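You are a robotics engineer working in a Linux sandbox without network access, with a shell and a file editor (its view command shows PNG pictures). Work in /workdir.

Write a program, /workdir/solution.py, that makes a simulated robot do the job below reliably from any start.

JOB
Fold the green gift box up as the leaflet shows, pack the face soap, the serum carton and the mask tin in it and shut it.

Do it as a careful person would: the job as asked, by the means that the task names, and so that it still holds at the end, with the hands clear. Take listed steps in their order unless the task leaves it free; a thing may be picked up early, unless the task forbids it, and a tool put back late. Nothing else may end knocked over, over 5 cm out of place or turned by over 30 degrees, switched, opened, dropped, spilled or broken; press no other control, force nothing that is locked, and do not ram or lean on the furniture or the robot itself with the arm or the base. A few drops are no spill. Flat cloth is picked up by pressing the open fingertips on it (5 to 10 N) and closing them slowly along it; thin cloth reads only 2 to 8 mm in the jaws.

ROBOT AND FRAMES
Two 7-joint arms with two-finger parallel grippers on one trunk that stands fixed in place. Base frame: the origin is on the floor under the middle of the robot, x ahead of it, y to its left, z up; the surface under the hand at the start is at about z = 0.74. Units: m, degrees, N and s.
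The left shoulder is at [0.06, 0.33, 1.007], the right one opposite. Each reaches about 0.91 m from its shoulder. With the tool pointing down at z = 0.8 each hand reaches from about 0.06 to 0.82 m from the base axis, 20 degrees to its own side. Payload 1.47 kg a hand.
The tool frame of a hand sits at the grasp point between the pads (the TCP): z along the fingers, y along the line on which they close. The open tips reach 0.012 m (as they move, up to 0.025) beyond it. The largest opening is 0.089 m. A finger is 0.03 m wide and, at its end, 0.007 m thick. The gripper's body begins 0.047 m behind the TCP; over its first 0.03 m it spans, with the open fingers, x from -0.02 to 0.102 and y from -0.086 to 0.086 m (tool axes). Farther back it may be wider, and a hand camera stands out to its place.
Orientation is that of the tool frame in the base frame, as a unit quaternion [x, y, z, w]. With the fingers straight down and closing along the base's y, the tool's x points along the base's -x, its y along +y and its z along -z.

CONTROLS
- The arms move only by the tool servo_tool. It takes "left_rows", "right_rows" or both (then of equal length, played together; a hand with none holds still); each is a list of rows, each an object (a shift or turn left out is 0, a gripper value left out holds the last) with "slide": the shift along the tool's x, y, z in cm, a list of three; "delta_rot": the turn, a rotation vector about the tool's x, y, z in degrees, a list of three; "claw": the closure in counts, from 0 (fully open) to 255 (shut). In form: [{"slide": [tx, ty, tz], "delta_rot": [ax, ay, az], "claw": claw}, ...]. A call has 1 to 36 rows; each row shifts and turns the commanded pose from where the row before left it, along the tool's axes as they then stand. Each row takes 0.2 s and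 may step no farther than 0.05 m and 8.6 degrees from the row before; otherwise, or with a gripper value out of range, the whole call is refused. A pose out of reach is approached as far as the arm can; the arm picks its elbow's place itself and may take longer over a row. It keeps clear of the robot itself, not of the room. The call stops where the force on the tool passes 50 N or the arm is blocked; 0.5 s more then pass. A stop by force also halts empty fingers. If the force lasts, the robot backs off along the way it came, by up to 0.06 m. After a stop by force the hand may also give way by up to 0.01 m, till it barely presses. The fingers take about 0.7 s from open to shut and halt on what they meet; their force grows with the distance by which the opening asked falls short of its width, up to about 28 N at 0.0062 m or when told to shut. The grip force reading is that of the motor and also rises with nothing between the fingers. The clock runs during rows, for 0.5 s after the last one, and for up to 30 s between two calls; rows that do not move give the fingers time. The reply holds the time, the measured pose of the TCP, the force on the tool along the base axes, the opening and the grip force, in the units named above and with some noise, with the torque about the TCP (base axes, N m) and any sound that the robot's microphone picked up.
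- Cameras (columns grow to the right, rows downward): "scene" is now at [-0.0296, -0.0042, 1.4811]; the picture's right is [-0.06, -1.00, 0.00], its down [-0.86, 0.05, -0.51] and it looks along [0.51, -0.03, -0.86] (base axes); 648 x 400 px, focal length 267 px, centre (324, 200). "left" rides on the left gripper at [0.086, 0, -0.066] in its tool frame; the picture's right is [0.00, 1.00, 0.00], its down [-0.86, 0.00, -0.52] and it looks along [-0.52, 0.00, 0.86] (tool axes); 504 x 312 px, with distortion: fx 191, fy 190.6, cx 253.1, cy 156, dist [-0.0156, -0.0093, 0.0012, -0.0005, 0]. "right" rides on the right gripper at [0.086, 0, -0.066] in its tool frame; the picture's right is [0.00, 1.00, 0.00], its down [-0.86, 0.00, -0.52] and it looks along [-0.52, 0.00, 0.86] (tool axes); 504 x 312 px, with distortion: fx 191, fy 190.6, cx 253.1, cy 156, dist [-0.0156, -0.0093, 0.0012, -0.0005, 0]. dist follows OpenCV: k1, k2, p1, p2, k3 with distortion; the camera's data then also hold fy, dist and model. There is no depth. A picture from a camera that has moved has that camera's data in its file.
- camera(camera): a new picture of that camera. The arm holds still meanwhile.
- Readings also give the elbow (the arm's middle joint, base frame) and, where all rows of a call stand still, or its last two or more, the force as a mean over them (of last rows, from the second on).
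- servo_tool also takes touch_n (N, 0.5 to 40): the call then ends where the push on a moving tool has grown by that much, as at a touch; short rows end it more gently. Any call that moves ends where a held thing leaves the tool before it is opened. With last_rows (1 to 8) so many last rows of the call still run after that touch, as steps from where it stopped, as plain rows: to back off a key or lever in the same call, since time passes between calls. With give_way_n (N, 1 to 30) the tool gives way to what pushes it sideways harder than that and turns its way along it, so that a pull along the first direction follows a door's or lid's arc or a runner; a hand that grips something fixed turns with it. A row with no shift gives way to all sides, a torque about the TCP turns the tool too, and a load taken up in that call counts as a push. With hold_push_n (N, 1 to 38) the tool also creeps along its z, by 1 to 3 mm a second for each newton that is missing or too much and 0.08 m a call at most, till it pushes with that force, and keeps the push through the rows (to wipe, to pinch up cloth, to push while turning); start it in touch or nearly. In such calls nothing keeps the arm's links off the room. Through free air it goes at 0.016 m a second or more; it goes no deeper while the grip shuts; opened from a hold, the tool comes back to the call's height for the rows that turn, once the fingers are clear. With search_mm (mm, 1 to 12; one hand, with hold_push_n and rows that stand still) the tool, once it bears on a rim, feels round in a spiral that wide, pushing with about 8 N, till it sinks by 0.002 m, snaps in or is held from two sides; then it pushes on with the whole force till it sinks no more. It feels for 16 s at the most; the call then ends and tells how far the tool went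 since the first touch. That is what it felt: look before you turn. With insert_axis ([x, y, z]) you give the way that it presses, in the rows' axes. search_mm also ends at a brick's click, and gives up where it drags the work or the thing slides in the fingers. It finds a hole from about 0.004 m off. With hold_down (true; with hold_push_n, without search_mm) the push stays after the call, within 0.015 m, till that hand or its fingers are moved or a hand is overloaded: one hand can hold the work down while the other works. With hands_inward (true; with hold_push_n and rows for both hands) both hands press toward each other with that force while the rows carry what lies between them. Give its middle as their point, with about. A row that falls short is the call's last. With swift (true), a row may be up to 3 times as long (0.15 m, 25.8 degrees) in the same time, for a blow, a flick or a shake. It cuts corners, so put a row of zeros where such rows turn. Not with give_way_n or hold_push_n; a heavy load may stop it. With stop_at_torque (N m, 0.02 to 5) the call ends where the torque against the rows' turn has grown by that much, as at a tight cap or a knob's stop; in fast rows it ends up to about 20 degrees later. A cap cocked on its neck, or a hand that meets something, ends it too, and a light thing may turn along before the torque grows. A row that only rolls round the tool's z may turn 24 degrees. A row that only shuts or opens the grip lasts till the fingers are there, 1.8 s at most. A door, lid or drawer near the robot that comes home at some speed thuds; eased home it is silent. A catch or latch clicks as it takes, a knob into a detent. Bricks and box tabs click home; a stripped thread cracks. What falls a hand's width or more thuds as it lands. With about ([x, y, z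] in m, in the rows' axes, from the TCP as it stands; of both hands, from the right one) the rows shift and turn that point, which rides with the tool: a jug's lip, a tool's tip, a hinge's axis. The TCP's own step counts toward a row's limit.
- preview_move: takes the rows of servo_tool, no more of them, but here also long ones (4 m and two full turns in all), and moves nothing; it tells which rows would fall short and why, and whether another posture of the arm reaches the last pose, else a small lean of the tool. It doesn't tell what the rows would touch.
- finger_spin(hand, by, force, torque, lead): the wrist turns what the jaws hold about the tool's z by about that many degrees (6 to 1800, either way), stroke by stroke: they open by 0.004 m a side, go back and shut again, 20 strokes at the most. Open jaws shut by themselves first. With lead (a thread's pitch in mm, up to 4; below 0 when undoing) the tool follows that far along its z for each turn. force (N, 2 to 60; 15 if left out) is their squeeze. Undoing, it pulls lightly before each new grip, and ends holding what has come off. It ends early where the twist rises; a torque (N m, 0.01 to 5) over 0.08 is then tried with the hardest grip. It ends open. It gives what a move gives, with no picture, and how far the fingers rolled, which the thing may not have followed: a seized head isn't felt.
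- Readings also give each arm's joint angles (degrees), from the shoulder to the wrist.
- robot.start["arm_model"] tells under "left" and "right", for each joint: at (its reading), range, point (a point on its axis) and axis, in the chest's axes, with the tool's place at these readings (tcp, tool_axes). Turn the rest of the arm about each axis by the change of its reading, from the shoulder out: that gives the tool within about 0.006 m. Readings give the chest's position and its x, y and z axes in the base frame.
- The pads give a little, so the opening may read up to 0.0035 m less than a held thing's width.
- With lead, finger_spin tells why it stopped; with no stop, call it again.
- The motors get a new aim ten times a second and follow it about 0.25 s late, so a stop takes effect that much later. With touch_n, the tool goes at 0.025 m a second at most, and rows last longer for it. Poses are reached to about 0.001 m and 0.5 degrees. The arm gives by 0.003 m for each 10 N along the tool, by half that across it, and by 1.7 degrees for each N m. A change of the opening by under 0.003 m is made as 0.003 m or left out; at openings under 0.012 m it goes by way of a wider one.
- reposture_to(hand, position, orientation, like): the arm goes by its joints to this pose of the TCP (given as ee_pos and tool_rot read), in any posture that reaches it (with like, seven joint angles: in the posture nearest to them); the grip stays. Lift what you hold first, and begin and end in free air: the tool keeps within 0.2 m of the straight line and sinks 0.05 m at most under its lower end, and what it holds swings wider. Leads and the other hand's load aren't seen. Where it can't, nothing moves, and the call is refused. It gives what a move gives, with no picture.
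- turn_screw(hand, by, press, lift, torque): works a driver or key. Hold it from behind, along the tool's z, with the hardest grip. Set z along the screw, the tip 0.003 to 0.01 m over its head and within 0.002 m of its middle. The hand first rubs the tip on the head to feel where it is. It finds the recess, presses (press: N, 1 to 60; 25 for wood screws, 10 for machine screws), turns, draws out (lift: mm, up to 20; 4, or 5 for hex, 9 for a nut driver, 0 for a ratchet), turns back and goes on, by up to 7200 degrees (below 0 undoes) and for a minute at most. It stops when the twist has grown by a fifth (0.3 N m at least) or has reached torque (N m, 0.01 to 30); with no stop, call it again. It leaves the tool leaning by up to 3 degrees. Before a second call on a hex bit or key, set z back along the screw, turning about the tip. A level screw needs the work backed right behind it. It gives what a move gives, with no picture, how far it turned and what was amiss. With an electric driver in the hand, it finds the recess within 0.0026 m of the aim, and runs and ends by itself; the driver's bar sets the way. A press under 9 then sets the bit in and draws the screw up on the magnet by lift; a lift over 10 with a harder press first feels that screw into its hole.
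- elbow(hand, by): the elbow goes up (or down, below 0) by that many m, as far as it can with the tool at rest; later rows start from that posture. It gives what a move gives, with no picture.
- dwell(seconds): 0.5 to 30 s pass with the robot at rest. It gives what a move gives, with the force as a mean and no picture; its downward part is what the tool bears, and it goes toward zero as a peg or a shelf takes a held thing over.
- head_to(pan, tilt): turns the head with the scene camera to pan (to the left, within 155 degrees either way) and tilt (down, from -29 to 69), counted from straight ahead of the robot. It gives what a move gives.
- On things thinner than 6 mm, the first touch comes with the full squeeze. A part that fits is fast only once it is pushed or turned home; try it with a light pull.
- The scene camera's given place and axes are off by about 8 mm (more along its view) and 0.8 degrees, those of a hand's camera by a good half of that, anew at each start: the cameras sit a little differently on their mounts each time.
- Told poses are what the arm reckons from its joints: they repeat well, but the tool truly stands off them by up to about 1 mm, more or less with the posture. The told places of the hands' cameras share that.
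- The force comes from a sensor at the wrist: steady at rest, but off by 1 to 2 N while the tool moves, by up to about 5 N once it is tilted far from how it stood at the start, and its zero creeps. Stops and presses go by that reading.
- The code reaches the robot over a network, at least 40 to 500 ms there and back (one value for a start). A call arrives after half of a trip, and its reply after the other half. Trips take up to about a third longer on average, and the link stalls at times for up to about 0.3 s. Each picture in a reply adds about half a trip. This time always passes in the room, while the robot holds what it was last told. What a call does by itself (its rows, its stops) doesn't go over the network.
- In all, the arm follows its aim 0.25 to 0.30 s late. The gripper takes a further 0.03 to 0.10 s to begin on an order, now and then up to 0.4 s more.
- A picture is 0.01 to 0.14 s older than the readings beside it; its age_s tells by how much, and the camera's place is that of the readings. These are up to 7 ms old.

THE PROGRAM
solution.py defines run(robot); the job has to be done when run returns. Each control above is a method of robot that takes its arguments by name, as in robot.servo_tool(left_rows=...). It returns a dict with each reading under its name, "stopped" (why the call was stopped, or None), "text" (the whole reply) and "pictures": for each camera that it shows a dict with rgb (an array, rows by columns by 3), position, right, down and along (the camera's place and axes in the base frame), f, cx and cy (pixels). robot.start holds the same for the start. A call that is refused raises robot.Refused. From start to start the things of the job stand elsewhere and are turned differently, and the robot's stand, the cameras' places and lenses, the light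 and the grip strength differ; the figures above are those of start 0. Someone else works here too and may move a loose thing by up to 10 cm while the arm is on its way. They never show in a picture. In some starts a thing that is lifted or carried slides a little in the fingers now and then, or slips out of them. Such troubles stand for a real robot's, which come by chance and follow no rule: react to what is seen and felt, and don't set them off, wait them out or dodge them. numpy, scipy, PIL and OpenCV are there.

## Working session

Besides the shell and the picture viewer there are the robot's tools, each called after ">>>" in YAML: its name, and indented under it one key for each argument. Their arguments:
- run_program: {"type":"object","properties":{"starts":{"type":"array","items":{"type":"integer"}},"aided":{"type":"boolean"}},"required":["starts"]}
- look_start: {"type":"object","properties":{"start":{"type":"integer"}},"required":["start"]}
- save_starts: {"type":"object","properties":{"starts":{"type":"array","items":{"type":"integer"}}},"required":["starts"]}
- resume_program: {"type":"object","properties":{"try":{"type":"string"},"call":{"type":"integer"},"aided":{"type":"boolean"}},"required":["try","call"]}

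Start 0 reads:
time: 0.0
left_ee_pos: [0.5591, 0.2164, 0.9906]
left_tool_rot: [-0.001, 1.0, 0.001, 0.0]
left_ft_force: [0.0, 0.0, 0.0]
left_ft_torque: [0.0, 0.0, 0.0]
left_width: 0.0887
left_grasp_force: 0.0
left_joint angles: [123.6, -36.9, -91.8, 102.0, -37.7, 79.4, -140.5]
left_elbow: [0.2021, 0.449, 1.24]
right_ee_pos: [0.4631, -0.2689, 1.0311]
right_tool_rot: [0.0, 1.0, 0.0, 0.001]
right_ft_force: [0.0, 0.0, 0.0]
right_ft_torque: [0.0, 0.0, 0.0]
right_width: 0.0887
right_grasp_force: 0.1
right_joint angles: [91.4, -42.0, -61.9, 118.3, -36.4, 85.7, -139.8]
right_elbow: [0.1109, -0.5071, 1.2412]
chest position: [0.0, 0.0, 1.007]
chest axes: [[1.0, 0.0004, 0.0], [-0.0004, 1.0, 0.0], [0.0, 0.0, 1.0]]
head pan, tilt: [-3.3, 59.6]
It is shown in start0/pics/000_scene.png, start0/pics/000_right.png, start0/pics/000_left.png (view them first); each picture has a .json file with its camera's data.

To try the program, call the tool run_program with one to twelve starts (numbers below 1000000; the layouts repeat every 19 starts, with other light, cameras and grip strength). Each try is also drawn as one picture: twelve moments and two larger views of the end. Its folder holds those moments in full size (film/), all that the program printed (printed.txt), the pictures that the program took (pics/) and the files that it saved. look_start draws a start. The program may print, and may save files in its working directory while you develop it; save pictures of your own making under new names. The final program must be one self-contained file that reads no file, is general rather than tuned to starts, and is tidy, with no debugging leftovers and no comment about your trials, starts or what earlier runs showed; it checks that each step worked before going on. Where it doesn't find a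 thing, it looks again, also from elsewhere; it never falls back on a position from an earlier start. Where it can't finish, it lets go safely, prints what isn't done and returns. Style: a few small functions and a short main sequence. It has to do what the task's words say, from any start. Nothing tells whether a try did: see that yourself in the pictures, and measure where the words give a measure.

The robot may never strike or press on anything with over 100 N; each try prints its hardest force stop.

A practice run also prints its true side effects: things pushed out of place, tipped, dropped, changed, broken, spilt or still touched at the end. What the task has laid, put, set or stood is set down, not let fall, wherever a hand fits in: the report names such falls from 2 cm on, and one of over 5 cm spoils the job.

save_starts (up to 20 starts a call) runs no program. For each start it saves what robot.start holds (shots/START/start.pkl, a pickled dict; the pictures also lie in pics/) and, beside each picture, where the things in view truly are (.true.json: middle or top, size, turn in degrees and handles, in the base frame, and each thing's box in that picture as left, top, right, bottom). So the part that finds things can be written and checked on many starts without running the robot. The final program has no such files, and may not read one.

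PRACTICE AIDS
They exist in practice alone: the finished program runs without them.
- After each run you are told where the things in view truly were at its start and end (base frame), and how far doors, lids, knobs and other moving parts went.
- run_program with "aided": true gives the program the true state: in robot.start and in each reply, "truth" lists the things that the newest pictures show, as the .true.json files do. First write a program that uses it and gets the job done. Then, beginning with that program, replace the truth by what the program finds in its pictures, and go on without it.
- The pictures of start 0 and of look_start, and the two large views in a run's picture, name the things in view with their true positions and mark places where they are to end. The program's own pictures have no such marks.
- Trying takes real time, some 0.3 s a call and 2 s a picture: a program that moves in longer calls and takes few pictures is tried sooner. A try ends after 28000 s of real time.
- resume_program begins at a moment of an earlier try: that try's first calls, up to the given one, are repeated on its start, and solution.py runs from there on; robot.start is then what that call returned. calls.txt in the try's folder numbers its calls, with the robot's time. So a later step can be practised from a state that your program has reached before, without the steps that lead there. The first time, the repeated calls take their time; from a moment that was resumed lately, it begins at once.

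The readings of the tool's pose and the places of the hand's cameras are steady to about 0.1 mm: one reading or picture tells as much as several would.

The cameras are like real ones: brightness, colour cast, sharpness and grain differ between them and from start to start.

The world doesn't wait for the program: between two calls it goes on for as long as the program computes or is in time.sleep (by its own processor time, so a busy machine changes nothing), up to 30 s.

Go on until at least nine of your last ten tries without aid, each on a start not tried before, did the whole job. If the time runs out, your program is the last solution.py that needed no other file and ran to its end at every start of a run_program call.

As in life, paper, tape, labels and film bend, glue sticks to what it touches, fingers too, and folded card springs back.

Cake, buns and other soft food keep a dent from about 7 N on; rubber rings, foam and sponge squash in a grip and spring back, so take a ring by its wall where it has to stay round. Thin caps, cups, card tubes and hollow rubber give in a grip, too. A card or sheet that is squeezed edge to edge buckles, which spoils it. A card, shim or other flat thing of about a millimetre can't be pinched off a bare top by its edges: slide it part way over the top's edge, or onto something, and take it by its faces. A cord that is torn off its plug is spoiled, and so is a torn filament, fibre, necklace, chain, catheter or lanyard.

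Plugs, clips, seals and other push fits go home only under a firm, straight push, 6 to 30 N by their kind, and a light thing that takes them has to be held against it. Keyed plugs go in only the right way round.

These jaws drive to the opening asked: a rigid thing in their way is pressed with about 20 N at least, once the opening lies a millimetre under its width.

```bash
cd /workdir; ls -laR . | head -60; cat start0/pics/*.json
```

```text
.:
total 16
drwxr-xr-x  4 agent agent 4096 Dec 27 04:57 .
drwxr-xr-x 22 root  root  4096 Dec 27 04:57 ..
drwxr-xr-x  2 agent agent 4096 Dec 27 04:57 pics
drwxr-xr-x  3 agent agent 4096 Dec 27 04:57 start0

./pics:
total 8
drwxr-xr-x 2 agent agent 4096 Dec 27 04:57 .
drwxr-xr-x 4 agent agent 4096 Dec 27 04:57 ..

./start0:
total 12
drwxr-xr-x 3 agent agent 4096 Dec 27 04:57 .
drwxr-xr-x 4 agent agent 4096 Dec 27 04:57 ..
drwxr-xr-x 2 agent agent 4096 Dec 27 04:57 pics

./start0/pics:
total 872
drwxr-xr-x 2 agent agent   4096 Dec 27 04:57 .
drwxr-xr-x 3 agent agent   4096 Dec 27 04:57 ..
-rw-r--r-- 1 agent agent    275 Jan  1  1970 000_left.json
-rw-r--r-- 1 agent agent 259724 Jan  1  1970 000_left.png
-rw-r--r-- 1 agent agent    275 Jan  1  1970 000_right.json
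-rw-r--r-- 1 agent agent 248316 Jan  1  1970 000_right.png
-rw-r--r-- 1 agent agent    201 Jan  1  1970 000_scene.json
-rw-r--r-- 1 agent agent 356780 Jan  1  1970 000_scene.png
{"position": [0.4734, 0.2165, 1.0573], "right": [-0.0022, 1.0, 0.0015], "down": [0.8567, 0.0011, 0.5158], "along": [0.5157, 0.0024, -0.8567], "f": 191.0, "cx": 253.1, "cy": 156.0, "fy": 190.6, "dist": [-0.0156, -0.0093, 0.0012, -0.0005, 0], "model": "radial", "age_s": 0.041}{"position": [0.3764, -0.2684, 1.0963], "right": [0.0003, 1.0, -0.0], "down": [0.8561, -0.0002, 0.5169], "along": [0.5169, -0.0001, -0.8561], "f": 191.0, "cx": 253.1, "cy": 156.0, "fy": 190.6, "dist": [-0.0156, -0.0093, 0.0012, -0.0005, 0], "model": "radial", "age_s": 0.043}{"position": [-0.0296, -0.0042, 1.4811], "right": [-0.0579, -0.9983, 0.0], "down": [-0.8609, 0.0499, -0.5063], "along": [0.5055, -0.0293, -0.8623], "f": 267.4, "cx": 324.0, "cy": 200.0, "age_s": 0.047}
```

View /workdir/start0/pics/000_scene.png

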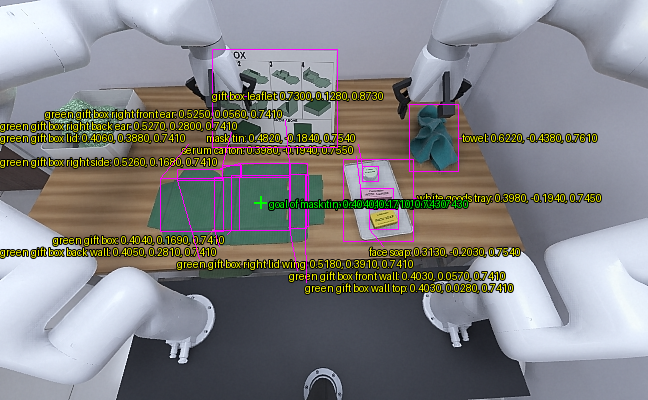

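View /workdir/start0/pics/000_right.png

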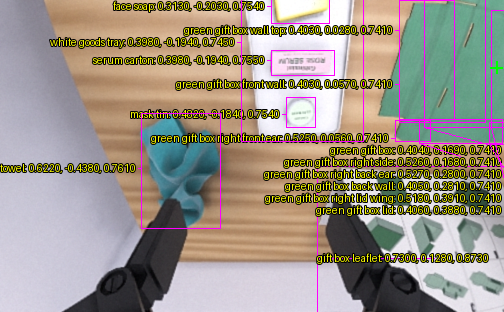

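View /workdir/start0/pics/000_left.png

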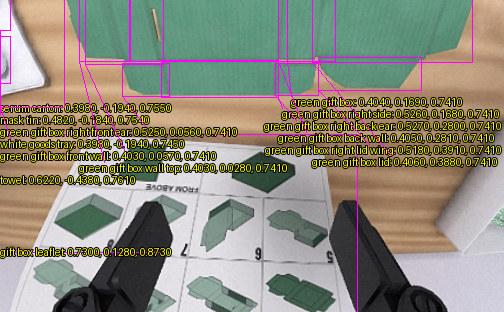

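>>> save_starts:
  starts: [0,1,2,3,4,5,6,7,8,9,10,11,12,13,14,15,16,17,18]

```text
shots/0: start.pkl, pics/000_scene.true.json, pics/000_right.true.json, pics/000_left.true.json
shots/1: start.pkl, pics/000_scene.true.json, pics/000_right.true.json, pics/000_left.true.json
shots/2: start.pkl, pics/000_scene.true.json, pics/000_right.true.json, pics/000_left.true.json
shots/3: start.pkl, pics/000_scene.true.json, pics/000_right.true.json, pics/000_left.true.json
shots/4: start.pkl, pics/000_scene.true.json, pics/000_right.true.json, pics/000_left.true.json
shots/5: start.pkl, pics/000_scene.true.json, pics/000_right.true.json, pics/000_left.true.json
shots/6: start.pkl, pics/000_scene.true.json, pics/000_right.true.json, pics/000_left.true.json
shots/7: start.pkl, pics/000_scene.true.json, pics/000_right.true.json, pics/000_left.true.json
shots/8: start.pkl, pics/000_scene.true.json, pics/000_right.true.json, pics/000_left.true.json
shots/9: start.pkl, pics/000_scene.true.json, pics/000_right.true.json, pics/000_left.true.json
shots/10: start.pkl, pics/000_scene.true.json, pics/000_right.true.json, pics/000_left.true.json
shots/11: start.pkl, pics/000_scene.true.json, pics/000_right.true.json, pics/000_left.true.json
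shots/12: start.pkl, pics/000_scene.true.json, pics/000_right.true.json, pics/000_left.true.json
shots/13: start.pkl, pics/000_scene.true.json, pics/000_right.true.json, pics/000_left.true.json
shots/14: start.pkl, pics/000_scene.true.json, pics/000_right.true.json, pics/000_left.true.json
shots/15: start.pkl, pics/000_scene.true.json, pics/000_right.true.json, pics/000_left.true.json
shots/16: start.pkl, pics/000_scene.true.json, pics/000_right.true.json, pics/000_left.true.json
shots/17: start.pkl, pics/000_scene.true.json, pics/000_right.true.json, pics/000_left.true.json
shots/18: start.pkl, pics/000_scene.true.json, pics/000_right.true.json, pics/000_left.true.json
```

```bash
cd /workdir; ls -R shots | head -40; nproc; free -g; python3 -c "import sys; print(sys.version)"; pip list 2>/dev/null
```

```text
shots:
0
1
10
11
12
13
14
15
16
17
18
2
3
4
5
6
7
8
9

shots/0:
pics
start.pkl

shots/0/pics:
000_left.json
000_left.png
000_left.true.json
000_right.json
000_right.png
000_right.true.json
000_scene.json
000_scene.png
000_scene.true.json

shots/1:
pics
start.pkl

2
               total        used        free      shared  buff/cache   available
Mem:               3           0           3           0           0           3
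Swap:              0           0           0
3.13.15 (main, Aug  5 2026, 12:25:43) [GCC 15.3.0]
```

```bash
cd /workdir; cat shots/0/pics/000_scene.true.json | python3 -m json.tool --compact | sed 's/},/},\n/g'; python3 -c "
import pickle
d=pickle.load(open('shots/0/start.pkl','rb'))
for k,v in d.items():
    if k=='pictures':
        for c,p in v.items(): print(c,{a:(b if a!='rgb' else b.shape) for a,b in p.items()})
    else: print(k,':',v)
"; python3 -c "
import numpy,scipy,cv2,PIL; print(numpy.__version__,scipy.__version__,cv2.__version__,PIL.__version__)
import pkgutil; print([m.name for m in pkgutil.iter_modules() if 'site-packages' in m.module_finder.path])"
```

```text
{"time_s":0.0,"things":[{"name":"green gift box","centre":[0.404,0.169,0.741],"size":[0.193,0.173,0.003],"yaw":0.0,"tilt":0,"foot_top_z":[0.74,0.743],"box":[231,175,290,230]},
{"name":"face soap","centre":[0.313,-0.203,0.754],"size":[0.075,0.046,0.021],"yaw":-78.0,"tilt":0,"foot_top_z":[0.744,0.765],"box":[369,209,398,229]},
{"name":"green gift box inside","top":[0.404,0.171,0.743],"size":[0.166,0.136],"yaw":0.0},
{"name":"serum carton","centre":[0.398,-0.194,0.755],"size":[0.095,0.032,0.022],"yaw":-89.0,"tilt":0,"foot_top_z":[0.744,0.766],"box":[360,188,393,202]},
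{"name":"mask tin","centre":[0.482,-0.184,0.754],"size":[0.052,0.052,0.021],"yaw":-84.0,"tilt":0,"foot_top_z":[0.744,0.765],"box":[362,166,378,181]},
{"name":"gift box leaflet","centre":[0.73,0.128,0.873],"size":[0.42,0.193,0.265],"yaw":-95.0,"tilt":0,"foot_top_z":[0.74,1.005],"box":[212,49,337,147]},
{"name":"green gift box right side","centre":[0.526,0.168,0.741],"moves":"turns","axis":[-0.01,-1.0,0.0],"pivot":[0.501,0.168,0.741],"now":0.0,"shut_open":[90.0,0.0],"box":[240,163,290,177]},
{"name":"green gift box right back ear","centre":[0.527,0.28,0.741],"handles":[[0.523,0.302,0.741]],"moves":"turns","axis":[1.0,-0.01,0.0],"pivot":[0.528,0.251,0.741],"now":0.0,"shut_open":[90.0,0.0],"box":[222,165,241,177]},
{"name":"green gift box right front ear","centre":[0.525,0.056,0.741],"handles":[[0.521,0.033,0.741]],"moves":"turns","axis":[-1.0,0.01,0.0],"pivot":[0.526,0.085,0.741],"now":-0.0,"shut_open":[90.0,0.0],"box":[289,163,307,174]},
{"name":"green gift box back wall","centre":[0.405,0.281,0.741],"moves":"turns","axis":[1.0,-0.01,0.0],"pivot":[0.405,0.256,0.741],"now":-0.0,"shut_open":[90.0,0.0],"box":[214,177,239,230]},
{"name":"white goods tray","centre":[0.398,-0.194,0.745],"size":[0.16,0.28,0.011],"yaw":-84.0,"tilt":0,"foot_top_z":[0.74,0.751],"box":[343,159,413,241]},
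{"name":"green gift box right lid wing","centre":[0.518,0.391,0.741],"handles":[[0.533,0.402,0.741]],"moves":"turns","axis":[-0.01,-1.0,0.0],"pivot":[0.498,0.388,0.741],"now":0.0,"shut_open":[90.0,0.0],"box":[177,169,222,180]},
{"name":"green gift box front wall","centre":[0.403,0.057,0.741],"moves":"turns","axis":[-1.0,0.01,0.0],"pivot":[0.404,0.082,0.741],"now":-0.0,"shut_open":[90.0,0.0],"box":[289,174,306,228]},
{"name":"green gift box lid","centre":[0.406,0.388,0.741],"moves":"turns","axis":[1.0,-0.01,0.0],"pivot":[0.405,0.307,0.741],"now":0.0,"shut_open":[90.0,0.0],"box":[160,178,223,231]},
{"name":"green gift box wall top","centre":[0.403,0.028,0.741],"moves":"turns","axis":[-1.0,0.01,0.0],"pivot":[0.403,0.031,0.741],"now":-0.0,"shut_open":[90.0,0.0],"box":[305,175,308,226]},
{"name":"towel","centre":[0.622,-0.438,0.761],"corners":[[0.513,-0.483,0.753],[0.761,-0.475,0.761],[0.738,-0.407,0.762],[0.533,-0.355,0.747]],"top_z":0.81,"own_corners":[[0.533,-0.406,0.743],[0.656,-0.481,0.743],[0.767,-0.458,0.743],[0.54,-0.37,0.743]],"lies_open":0.26,"box":[409,104,458,171]}]}
stopped : None
text : time: 0.0
left_ee_pos: [0.5591, 0.2164, 0.9906]
left_tool_rot: [-0.001, 1.0, 0.001, 0.0]
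left_ft_force: [0.0, 0.0, 0.0]
left_ft_torque: [0.0, 0.0, 0.0]
left_width: 0.0887
left_grasp_force: 0.0
left_joint angles: [123.6, -36.9, -91.8, 102.0, -37.7, 79.4, -140.5]
left_elbow: [0.2021, 0.449, 1.24]
right_ee_pos: [0.4631, -0.2689, 1.0311]
right_tool_rot: [0.0, 1.0, 0.0, 0.001]
right_ft_force: [0.0, 0.0, 0.0]
right_ft_torque: [0.0, 0.0, 0.0]
right_width: 0.0887
right_grasp_force: 0.1
right_joint angles: [91.4, -42.0, -61.9, 118.3, -36.4, 85.7, -139.8]
right_elbow: [0.1109, -0.5071, 1.2412]
chest position: [0.0, 0.0, 1.007]
chest axes: [[1.0, 0.0004, 0.0], [-0.0004, 1.0, 0.0], [0.0, 0.0, 1.0]]
head pan, tilt: [-3.3, 59.6]
time : 0.0
left_ee_pos : [0.5591, 0.2164, 0.9906]
left_tool_rot : [-0.001, 1.0, 0.001, 0.0]
left_ft_force : [0.0, 0.0, 0.0]
left_ft_torque : [0.0, 0.0, 0.0]
left_width : 0.0887
left_grasp_force : 0.0
left_joint angles : [123.6, -36.9, -91.8, 102.0, -37.7, 79.4, -140.5]
left_elbow : [0.2021, 0.449, 1.24]
right_ee_pos : [0.4631, -0.2689, 1.0311]
right_tool_rot : [0.0, 1.0, 0.0, 0.001]
right_ft_force : [0.0, 0.0, 0.0]
right_ft_torque : [0.0, 0.0, 0.0]
right_width : 0.0887
right_grasp_force : 0.1
right_joint angles : [91.4, -42.0, -61.9, 118.3, -36.4, 85.7, -139.8]
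right_elbow : [0.1109, -0.5071, 1.2412]
chest position : [0.0, 0.0, 1.007]
chest axes : [[1.0, 0.0004, 0.0], [-0.0004, 1.0, 0.0], [0.0, 0.0, 1.0]]
head pan, tilt : [-3.3, 59.6]
scene {'position': array([-0.0296, -0.0042,  1.4811]), 'right': array([-0.0579, -0.9983,  0.    ]), 'down': array([-0.8609,  0.0499, -0.5063]), 'along': array([ 0.5055, -0.0293, -0.8623]), 'f': 267.4, 'cx': 324.0, 'cy': 200.0, 'age_s': 0.047, 'rgb': (400, 648, 3)}
right {'position': array([ 0.3764, -0.2684,  1.0963]), 'right': array([ 3.e-04,  1.e+00, -0.e+00]), 'down': array([ 8.561e-01, -2.000e-04,  5.169e-01]), 'along': array([ 5.169e-01, -1.000e-04, -8.561e-01]), 'f': 191.0, 'cx': 253.1, 'cy': 156.0, 'fy': 190.6, 'dist': array([-0.0156, -0.0093,  0.0012, -0.0005,  0.    ]), 'model': 'radial', 'age_s': 0.043, 'rgb': (312, 504, 3)}
left {'position': array([0.4734, 0.2165, 1.0573]), 'right': array([-0.0022,  1.    ,  0.0015]), 'down': array([0.8567, 0.0011, 0.5158]), 'along': array([ 0.5157,  0.0024, -0.8567]), 'f': 191.0, 'cx': 253.1, 'cy': 156.0, 'fy': 190.6, 'dist': array([-0.0156, -0.0093,  0.0012, -0.0005,  0.    ]), 'model': 'radial', 'age_s': 0.041, 'rgb': (312, 504, 3)}
arm_model : {'left': {'at': [123.58, -36.93, -91.79, 101.98, -37.71, 79.44, -140.45], 'range': [[-175.0, 175.0], [-116.0, 118.0], [-175.0, 175.0], [-3.0, 181.0], [-175.0, 175.0], [-95.0, 178.0], [-175.0, 175.0]], 'point': [[0.06, 0.33, 0.0], [0.06, 0.33, 0.0], [0.1574, 0.4767, 0.2342], [0.2018, 0.4487, 0.2332], [0.5006, 0.2643, 0.2304], [0.5006, 0.2643, 0.2304], [0.5593, 0.2161, 0.1333]], 'axis': [[0.0, 0.0, -1.0], [0.8331, -0.5532, 0.0], [-0.3324, -0.5006, -0.7993], [0.4159, 0.6829, -0.6006], [-0.7591, 0.6244, 0.1843], [0.6353, 0.7722, 0.0007], [0.0003, -0.0012, 1.0]], 'slides': [False, False, False, False, False, False,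 False], 'tcp': [0.5592, 0.2163, -0.0165], 'tool_axes': [[-1.0, -0.0018, 0.0003], [-0.0018, 1.0, 0.0012], [-0.0003, 0.0012, -1.0]]}, 'right': {'at': [91.39, -42.02, -61.94, 118.27, -36.37, 85.67, -139.76], 'range': [[-175.0, 175.0], [-116.0, 118.0], [-175.0, 175.0], [-3.0, 181.0], [-175.0, 175.0], [-95.0, 178.0], [-175.0, 175.0]], 'point': [[0.06, -0.33, 0.0], [0.06, -0.33, 0.0], [0.0648, -0.5261, 0.2177], [0.1106, -0.5066, 0.2342], [0.4047, -0.3182, 0.2709], [0.4047, -0.3182, 0.2709], [0.4629, -0.2692, 0.174]], 'axis': [[0.0, 0.0, 1.0], [-0.9997, -0.0243, 0.0], [0.0163, -0.6692, 0.7429], [-0.4862, 0.644, 0.5907], [0.7617, 0.6436, -0.0746], [-0.6454, 0.7638, -0.0009], [0.0013, -0.0001, -1.0]], 'slides': [False, False, False, False, False, False, False], 'tcp': [0.4631, -0.2692, 0.0242], 'tool_axes': [[-1.0, 0.0007, -0.0013], [0.0007, 1.0, -0.0001], [0.0013, -0.0001, -1.0]]}}
2.3.5 1.16.1 4.12.0 12.3.0
['OpenGL', 'PIL', 'absl', 'etils', 'fsspec', 'glfw', 'importlib_resources', 'mujoco', 'numpy', 'scipy', 'typing_extensions', 'zipp']
```

```bash
cd /workdir; mkdir -p tmp; python3 -c "
from PIL import Image
im=Image.open('shots/0/pics/000_scene.png'); im.resize((1944,1200),Image.LANCZOS).save('tmp/a.png')
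ims=[Image.open(f'shots/{i}/pics/000_scene.png') for i in range(19)]
for k in range(2):
    M=Image.new('RGB',(648*3,400*3))
    for j in range(9):
        M.paste(ims[1+k*9+j],(648*(j%3),400*(j//3)))
    M.save(f'tmp/m{k}.png')
"
```

```text
(no output)
```

View /workdir/tmp/a.png

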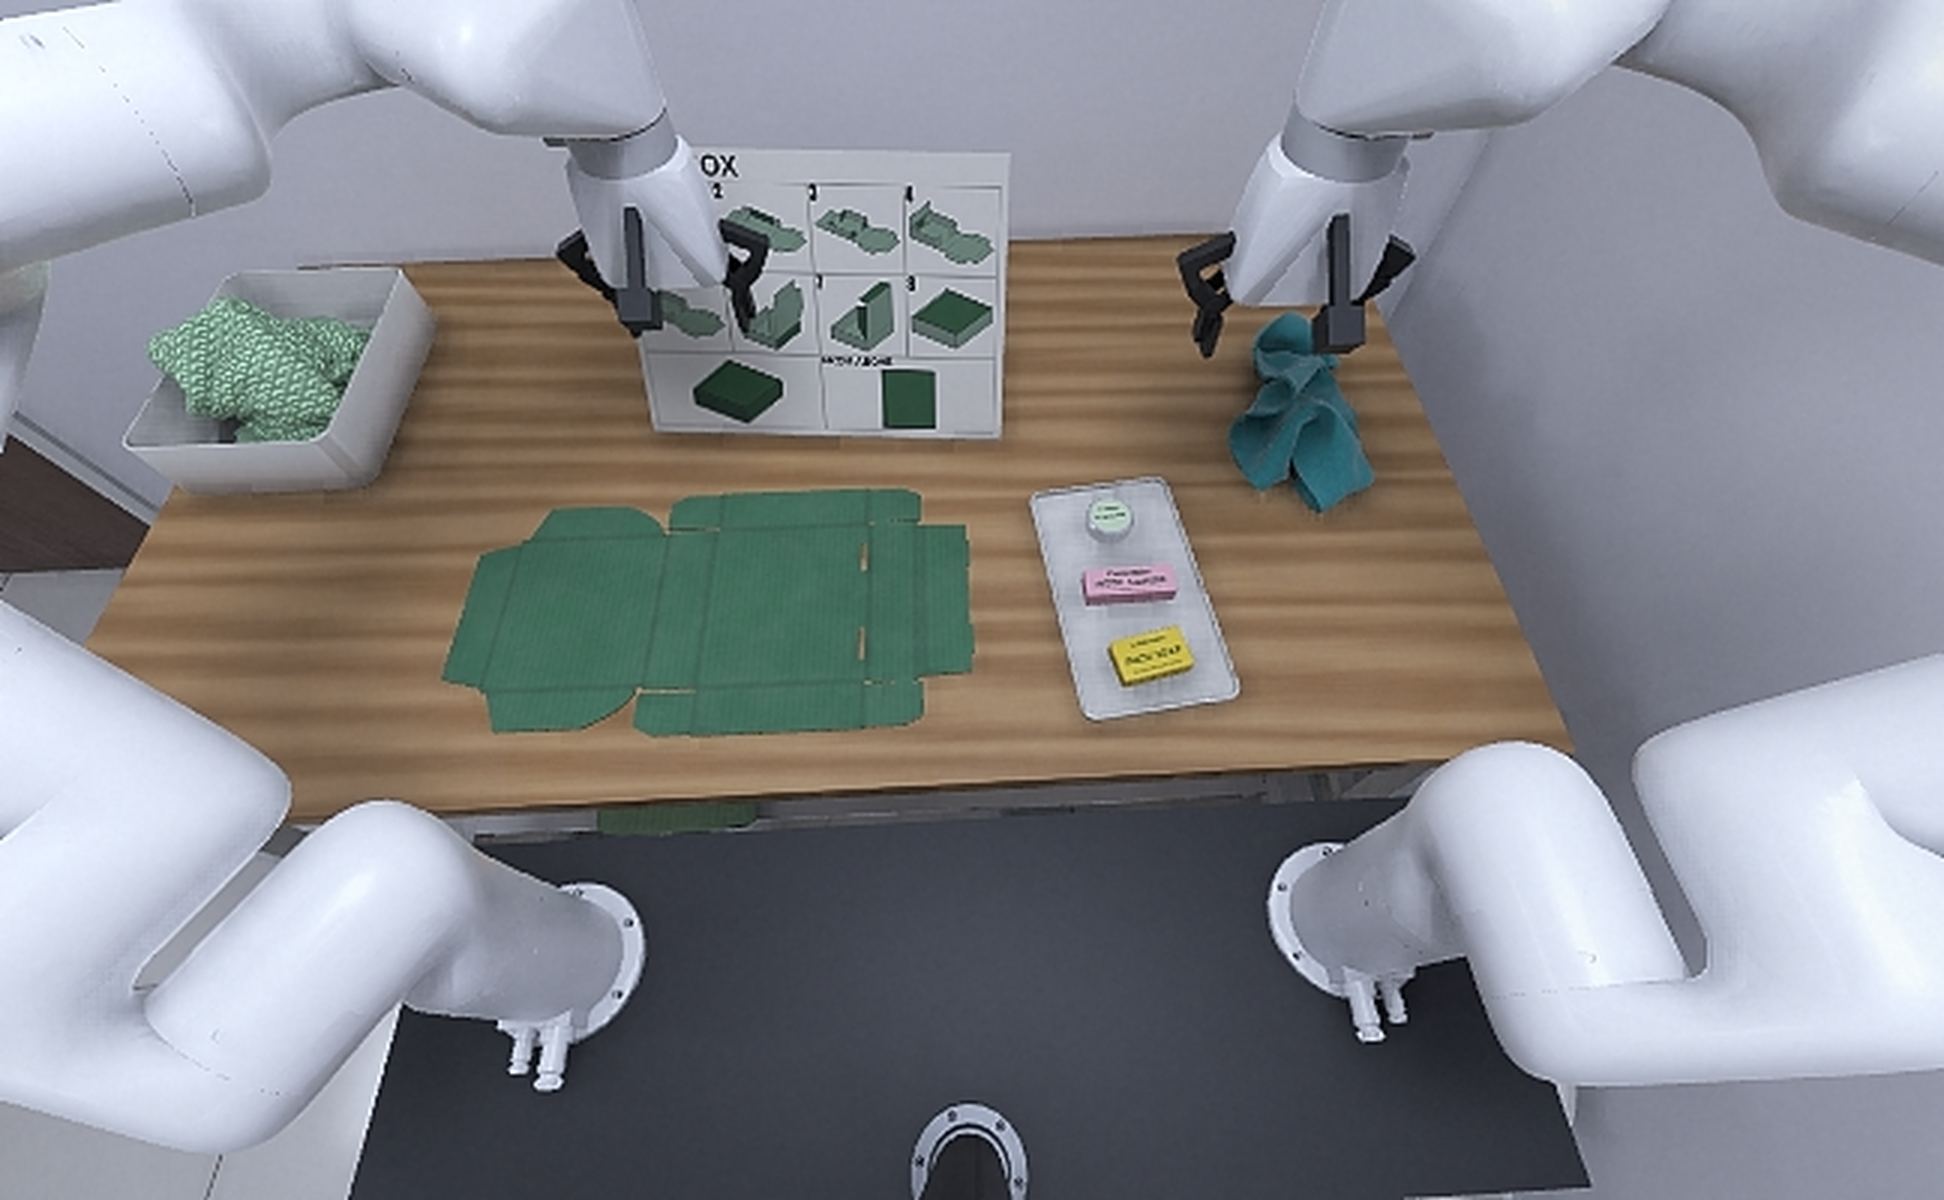

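View /workdir/tmp/m0.png

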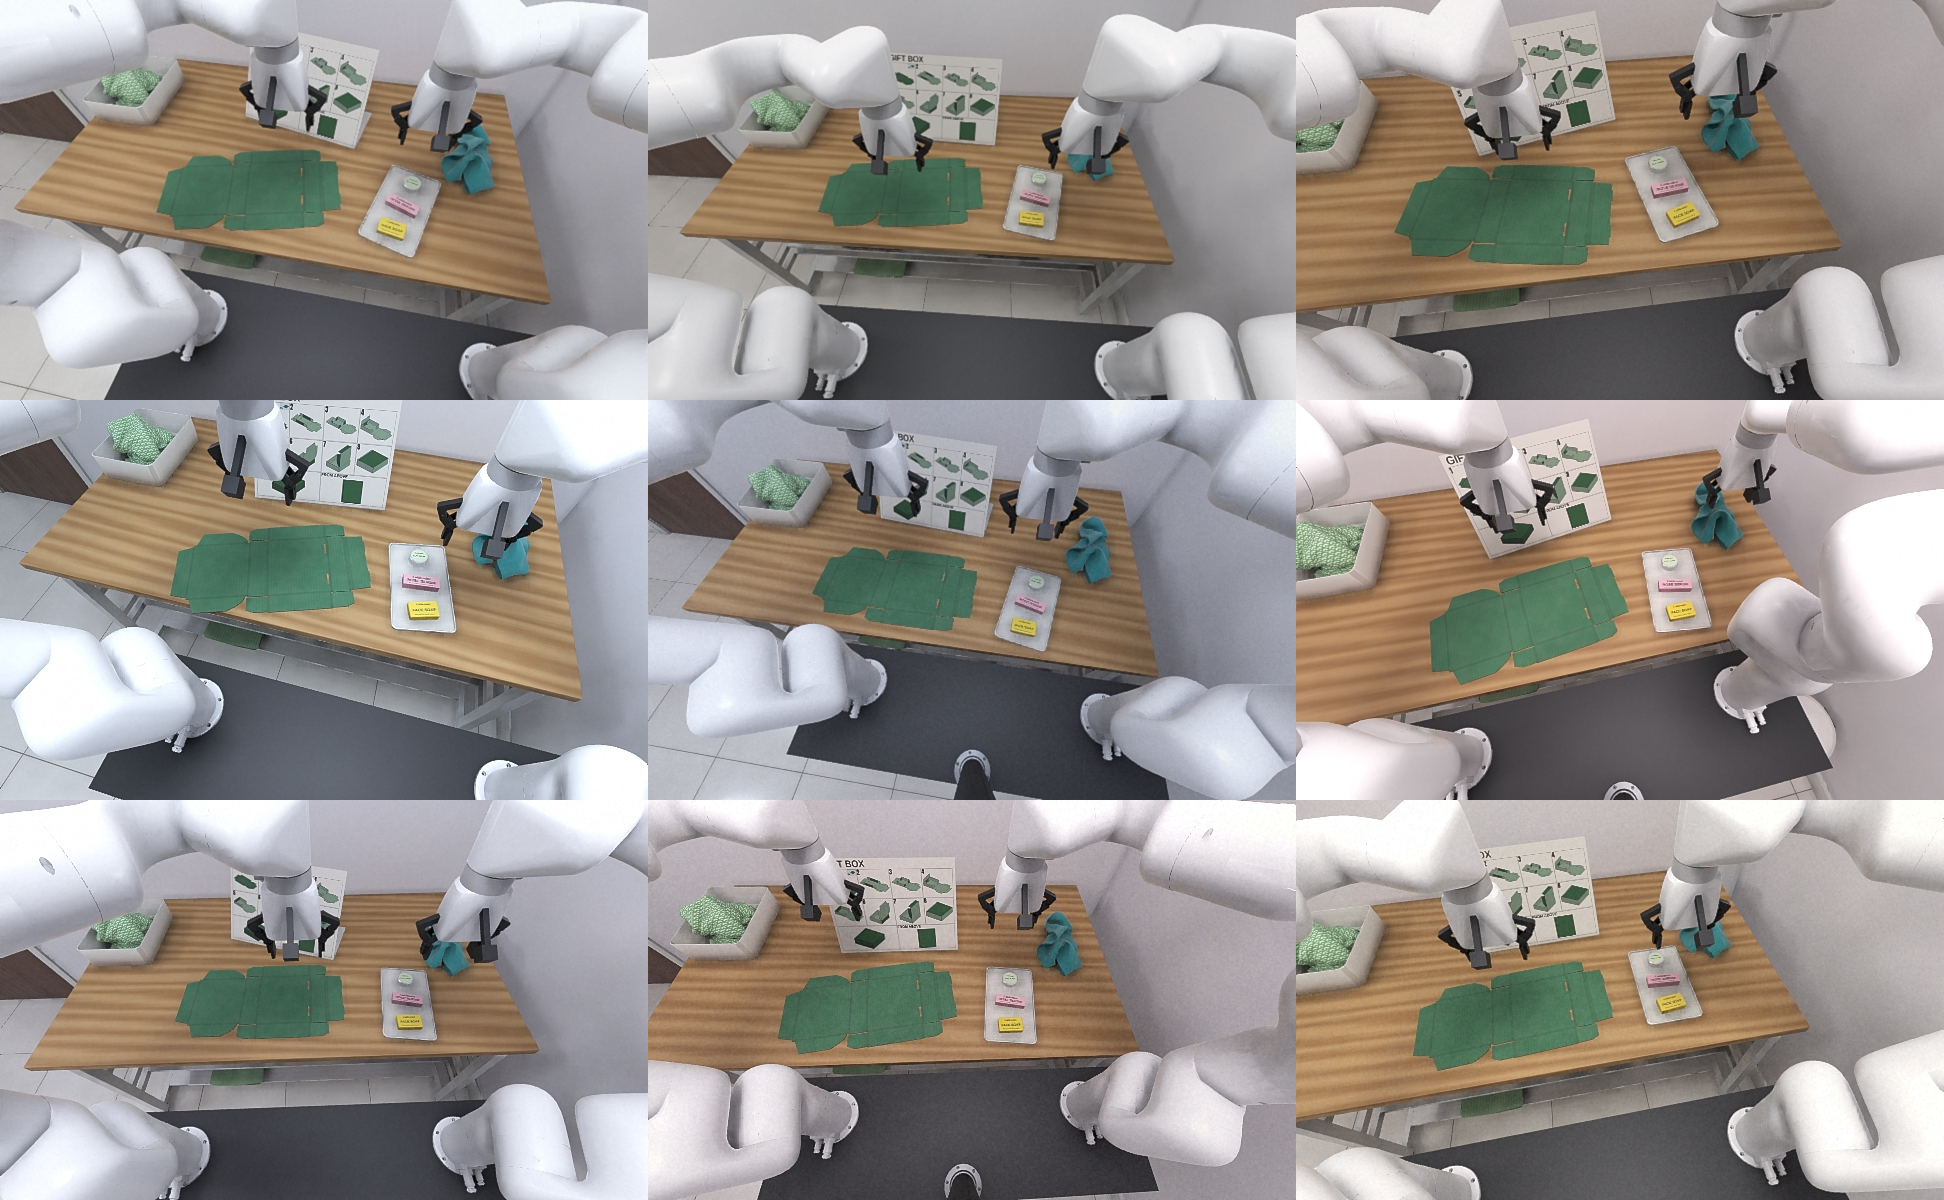

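```bash
cd /workdir; python3 -c "
import json,pickle
import numpy as np
allp={}
for i in range(19):
    T={}
    for c in ['scene','left','right']:
        for t in json.load(open(f'shots/{i}/pics/000_{c}.true.json'))['things']:
            T[t['name']]=t
    d=pickle.load(open(f'shots/{i}/start.pkl','rb'))
    b=T['green gift box']
    ax=T['green gift box back wall']['axis']
    print(i,b['centre'],b['size'],b['yaw'],ax,'|',[ (T[n]['centre'],T[n]['yaw']) for n in ['face soap','serum carton','mask tin','white goods tray','gift box leaflet']], d['chest position'],d['chest axes'][0])
    print('    ',[T[n]['size'] for n in ['face soap','serum carton','mask tin']], d['left_ee_pos'],d['right_ee_pos'])
    for n in T: allp.setdefault(n,[]).append(i)
for n in allp: print(n,allp[n])
"
```

```text
0 [0.404, 0.169, 0.741] [0.193, 0.173, 0.003] 0.0 [1.0, -0.01, 0.0] | [([0.313, -0.203, 0.754], -78.0), ([0.398, -0.194, 0.755], -89.0), ([0.482, -0.184, 0.754], -84.0), ([0.398, -0.194, 0.745], -84.0), ([0.73, 0.128, 0.873], -95.0)] [0.0, 0.0, 1.007] [1.0, 0.0004, 0.0]
     [[0.075, 0.046, 0.021], [0.095, 0.032, 0.022], [0.052, 0.052, 0.021]] [0.5591, 0.2164, 0.9906] [0.4631, -0.2689, 1.0311]Traceback (most recent call last):
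  File "<string>", line 13, in <module>
    print(i,b['centre'],b['size'],b['yaw'],ax,'|',[ (T[n]['centre'],T[n]['yaw']) for n in ['face soap','serum carton','mask tin','white goods tray','gift box leaflet']], d['chest position'],d['chest axes'][0])
                                                     ~^^^
KeyError: 'gift box leaflet'
```

View /workdir/tmp/m1.png

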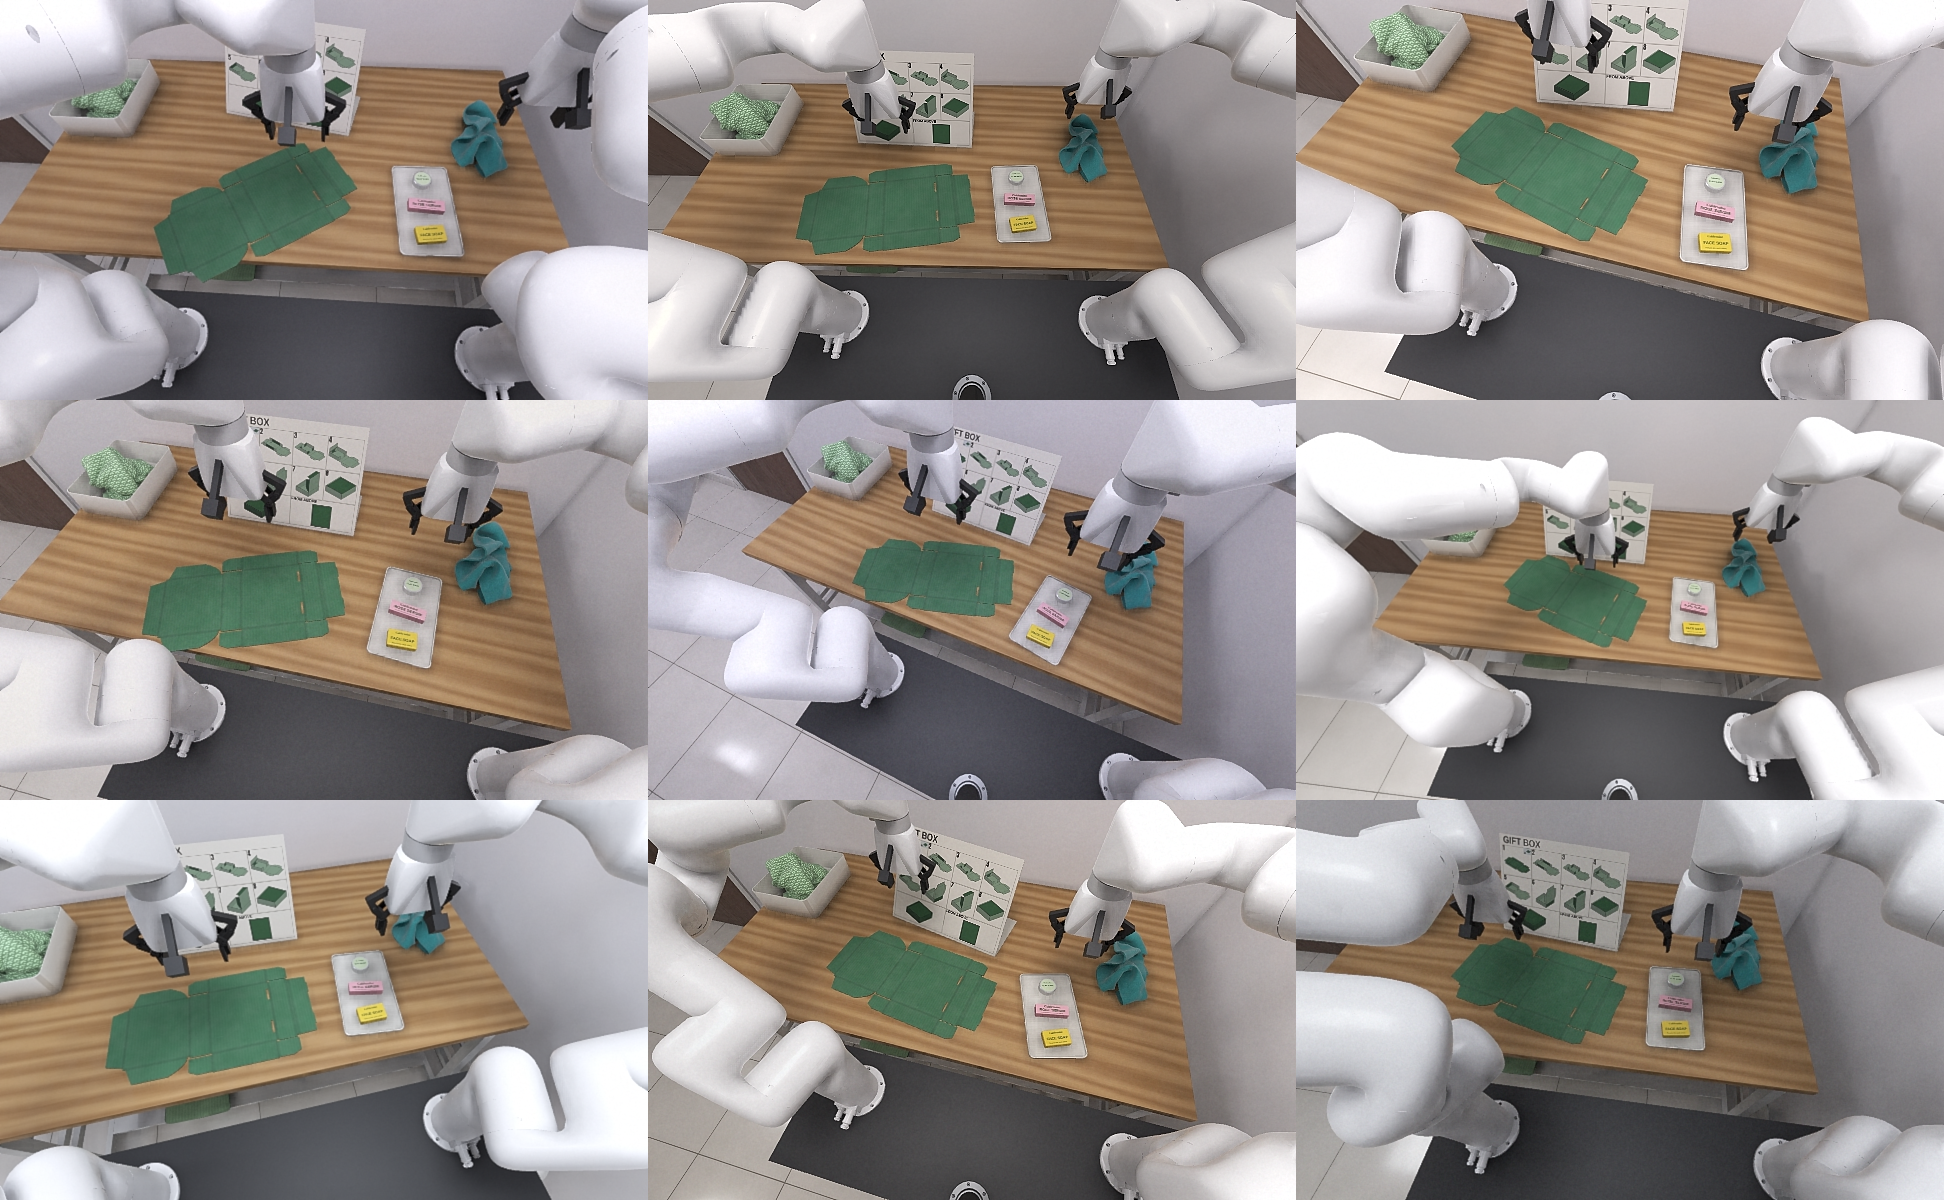

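```bash
cd /workdir; python3 -c "
import json,pickle
import numpy as np
allp={}
for i in range(19):
    T={}
    for c in ['scene','left','right']:
        for t in json.load(open(f'shots/{i}/pics/000_{c}.true.json'))['things']:
            T[t['name']]=t
    d=pickle.load(open(f'shots/{i}/start.pkl','rb'))
    b=T['green gift box']
    print(i,b['centre'],b['size'][:2],b['yaw'],'|',[ (T[n]['centre'][:2],T[n]['yaw']) if n in T else None for n in ['face soap','serum carton','mask tin','gift box leaflet']], d['chest position'])
    for n in T: allp.setdefault(n,[]).append((i,T[n].get('size')))
for n in allp: print(n,len(allp[n]), set(str(a[1]) for a in allp[n]))
"; python3 -c "
import json
for c in ['left','right']:
  for t in json.load(open(f'/workdir/shots/0/pics/000_{c}.true.json'))['things']: print(c,t['name'])
"; python3 -c "import mujoco; print(mujoco.__version__)"
```

```text
0 [0.404, 0.169, 0.741] [0.193, 0.173] 0.0 | [([0.313, -0.203], -78.0), ([0.398, -0.194], -89.0), ([0.482, -0.184], -84.0), ([0.73, 0.128], -95.0)] [0.0, 0.0, 1.007]
1 [0.462, 0.258, 0.741] [0.193, 0.173] 13.0 | [([0.372, -0.1], -101.0), ([0.453, -0.126], -112.0), ([0.534, -0.151], -107.0), None] [0.0001, 0.0002, 1.0068]
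2 [0.565, 0.212, 0.741] [0.193, 0.173] 6.0 | [([0.457, -0.143], -96.0), ([0.54, -0.16], -107.0), ([0.623, -0.178], -102.0), None] [-0.0, 0.0001, 1.0069]
3 [0.439, 0.148, 0.741] [0.193, 0.173] -9.0 | [([0.374, -0.224], -72.0), ([0.457, -0.206], -83.0), ([0.54, -0.189], -78.0), None] [0.0, 0.0, 1.007]
4 [0.493, 0.227, 0.741] [0.193, 0.173] 19.0 | [([0.426, -0.127], -74.0), ([0.51, -0.112], -85.0), ([0.593, -0.096], -80.0), None] [0.0001, 0.0, 1.007]
5 [0.388, 0.259, 0.741] [0.193, 0.173] 0.0 | [([0.286, -0.104], -95.0), ([0.369, -0.121], -106.0), ([0.453, -0.138], -101.0), None] [-0.0001, 0.0, 1.007]
6 [0.401, 0.088, 0.741] [0.193, 0.173] 8.0 | [([0.3, -0.256], -91.0), ([0.385, -0.266], -102.0), ([0.469, -0.276], -97.0), None] [-0.0, -0.0, 1.0069]
7 [0.513, 0.113, 0.741] [0.193, 0.173] 0.0 | [([0.398, -0.279], -91.0), ([0.482, -0.29], -102.0), ([0.567, -0.3], -97.0), None] [-0.0, -0.0002, 1.0071]
8 [0.404, 0.211, 0.741] [0.193, 0.173] 8.0 | [([0.299, -0.158], -90.0), ([0.384, -0.167], -101.0), ([0.468, -0.176], -96.0), ([0.708, 0.211], -89.0)] [-0.0, -0.0, 1.007]
9 [0.507, 0.128, 0.741] [0.193, 0.173] 4.0 | [([0.436, -0.239], -83.0), ([0.521, -0.238], -94.0), ([0.606, -0.238], -89.0), None] [-0.0001, -0.0, 1.007]
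10 [0.45, 0.153, 0.741] [0.193, 0.173] 33.0 | [([0.338, -0.244], -82.0), ([0.423, -0.242], -93.0), ([0.508, -0.239], -88.0), None] [-0.0001, 0.0001, 1.007]
11 [0.396, 0.205, 0.741] [0.193, 0.173] 9.0 | [([0.324, -0.144], -81.0), ([0.409, -0.14], -92.0), ([0.494, -0.135], -87.0), ([0.737, 0.222], -92.0)] [-0.0001, 0.0001, 1.007]
12 [0.397, 0.253, 0.741] [0.193, 0.173] -14.0 | [([0.294, -0.146], -78.0), ([0.378, -0.137], -89.0), ([0.463, -0.129], -84.0), ([0.759, 0.241], -81.0)] [-0.0001, -0.0, 1.007]
13 [0.399, 0.257, 0.741] [0.193, 0.173] 20.0 | [([0.33, -0.109], -89.0), ([0.414, -0.116], -100.0), ([0.499, -0.124], -95.0), None] [-0.0, -0.0, 1.0071]
14 [0.45, 0.279, 0.741] [0.193, 0.173] 15.0 | [([0.336, -0.047], -95.0), ([0.42, -0.063], -106.0), ([0.503, -0.08], -101.0), None] [0.0, 0.0001, 1.007]
15 [0.461, 0.164, 0.741] [0.193, 0.173] -19.0 | [([0.374, -0.209], -89.0), ([0.459, -0.216], -100.0), ([0.544, -0.223], -95.0), None] [0.0001, -0.0002, 1.0069]
16 [0.447, 0.11, 0.741] [0.193, 0.173] 0.0 | [([0.366, -0.236], -90.0), ([0.45, -0.244], -101.0), ([0.535, -0.253], -96.0), None] [0.0001, -0.0001, 1.0068]
17 [0.413, 0.263, 0.741] [0.193, 0.173] -9.0 | [([0.323, -0.139], -69.0), ([0.405, -0.118], -80.0), ([0.487, -0.096], -75.0), ([0.715, 0.269], -103.0)] [0.0001, -0.0001, 1.0072]
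18 [0.467, 0.277, 0.741] [0.193, 0.173] -14.0 | [([0.371, -0.085], -82.0), ([0.456, -0.082], -93.0), ([0.541, -0.079], -88.0), None] [-0.0, -0.0001, 1.0071]
green gift box 19 {'[0.193, 0.173, 0.003]'}
face soap 19 {'[0.075, 0.046, 0.021]'}
green gift box inside 19 {'[0.166, 0.136]'}
serum carton 19 {'[0.095, 0.032, 0.022]'}
mask tin 19 {'[0.052, 0.052, 0.021]'}
gift box leaflet 5 {'[0.42, 0.193, 0.265]'}
green gift box right side 19 {'None'}
green gift box right back ear 14 {'None'}
green gift box right front ear 13 {'None'}
green gift box back wall 19 {'None'}
white goods tray 18 {'[0.16, 0.28, 0.011]'}
green gift box right lid wing 4 {'None'}
green gift box front wall 19 {'None'}
green gift box lid 8 {'None'}
green gift box wall top 16 {'None'}
towel 5 {'None'}
green gift box left front ear 13 {'None'}
green gift box left side 16 {'None'}
green gift box inner wall 17 {'None'}
green gift box left back ear 15 {'None'}
green gift box left lid wing 7 {'None'}
left green gift box
left face soap
left green gift box inside
left serum carton
left mask tin
left gift box leaflet
left green gift box right side
left green gift box right back ear
left green gift box right front ear
left green gift box back wall
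left white goods tray
left green gift box right lid wing
left green gift box front wall
left green gift box lid
left green gift box wall top
left towel
right green gift box
right face soap
right green gift box inside
right serum carton
right mask tin
right gift box leaflet
right green gift box right side
right green gift box right back ear
right green gift box right front ear
right green gift box back wall
right white goods tray
right green gift box right lid wing
right green gift box front wall
right green gift box lid
right green gift box wall top
right towel
3.10.0
```

```bash
mkdir -p /workdir/dev; cd /workdir/dev; cat > lib0.py <<'EOF'
import numpy as np, json
from scipy.spatial.transform import Rotation as Rot
from PIL import Image

DOWN = np.array([[-1.,0,0],[0,1,0],[0,0,-1]])
def rot(axis, deg):
    a = np.array(axis, float); return Rot.from_rotvec(a/np.linalg.norm(a)*np.radians(deg)).as_matrix()
X,Y,Z = np.eye(3)

class Bot:
    def __init__(s, robot):
        s.r = robot; s.last = robot.start; s.n = 0
    def pose(s, h):
        return np.array(s.last[h+'_ee_pos']), Rot.from_quat(s.last[h+'_tool_rot']).as_matrix()
    def rows(s, h, way, step=0.04, ang=8.0, claw=None):
        p, R = s.pose(h); rows = []
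        for q, Q in way:
            q = np.array(q, float)
            rv = Rot.from_matrix(R.T@Q).as_rotvec()
            n = max(1, int(np.ceil(max(np.linalg.norm(q-p)/step, np.degrees(np.linalg.norm(rv))/ang))))
            d = (q-p)/n
            for i in range(n):
                row = {'slide': list(map(float, R.T@d*100)), 'delta_rot': list(map(float, np.degrees(rv)/n))}
                if claw is not None: row['claw'] = claw
                rows.append(row)
                R = R@Rot.from_rotvec(rv/n).as_matrix()
            p = q
        return rows
    def go(s, h, way, step=0.04, ang=8.0, claw=None, **kw):
        rows = s.rows(h, way, step, ang, claw)
        for i in range(0, len(rows), 36):
            s.last = s.r.servo_tool(**{h+'_rows': rows[i:i+36]}, **kw)
            if s.last['stopped']:
                print('STOP', s.last['stopped']); break
        p, R = s.pose(h)
        print(h, 'err', np.round((p-way[-1][0])*1000,1), round(np.degrees(Rot.from_matrix(R.T@way[-1][1]).magnitude()),1), 'F', s.last[h+'_ft_force'], 't', s.last['time'], list(s.last['pictures']) if s.last.get('pictures') else None)
        return s.last
    def cam(s, c):
        r = s.r.camera(camera=c)
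        return r['pictures'][c]
EOF
cat > e1.py <<'EOF'
def run(robot):
    b = Bot(robot)
    print(robot.start.get('truth'))
    R = rot(Y,-35)@DOWN
    r=b.go('left', [((0.52,0.14,0.95),R)])
    print(r['text'])
    b.cam('left')
    for y in (0.24,0.14,0.04):
        for (x,z) in ((0.60,0.93),(0.585,0.87)):
            b.go('left', [((x+ (0.24-y)*-0.08,y,z),R)])
            b.cam('left')
    b.go('left', [((0.45,0.2,1.0),DOWN)])
    b.go('left', [((0.33,0.2,1.0),rot(Y,31)@DOWN)])
    b.cam('left');b.cam('scene')
EOF
cat lib0.py e1.py > ../solution.py
```

```text
(no output)
```

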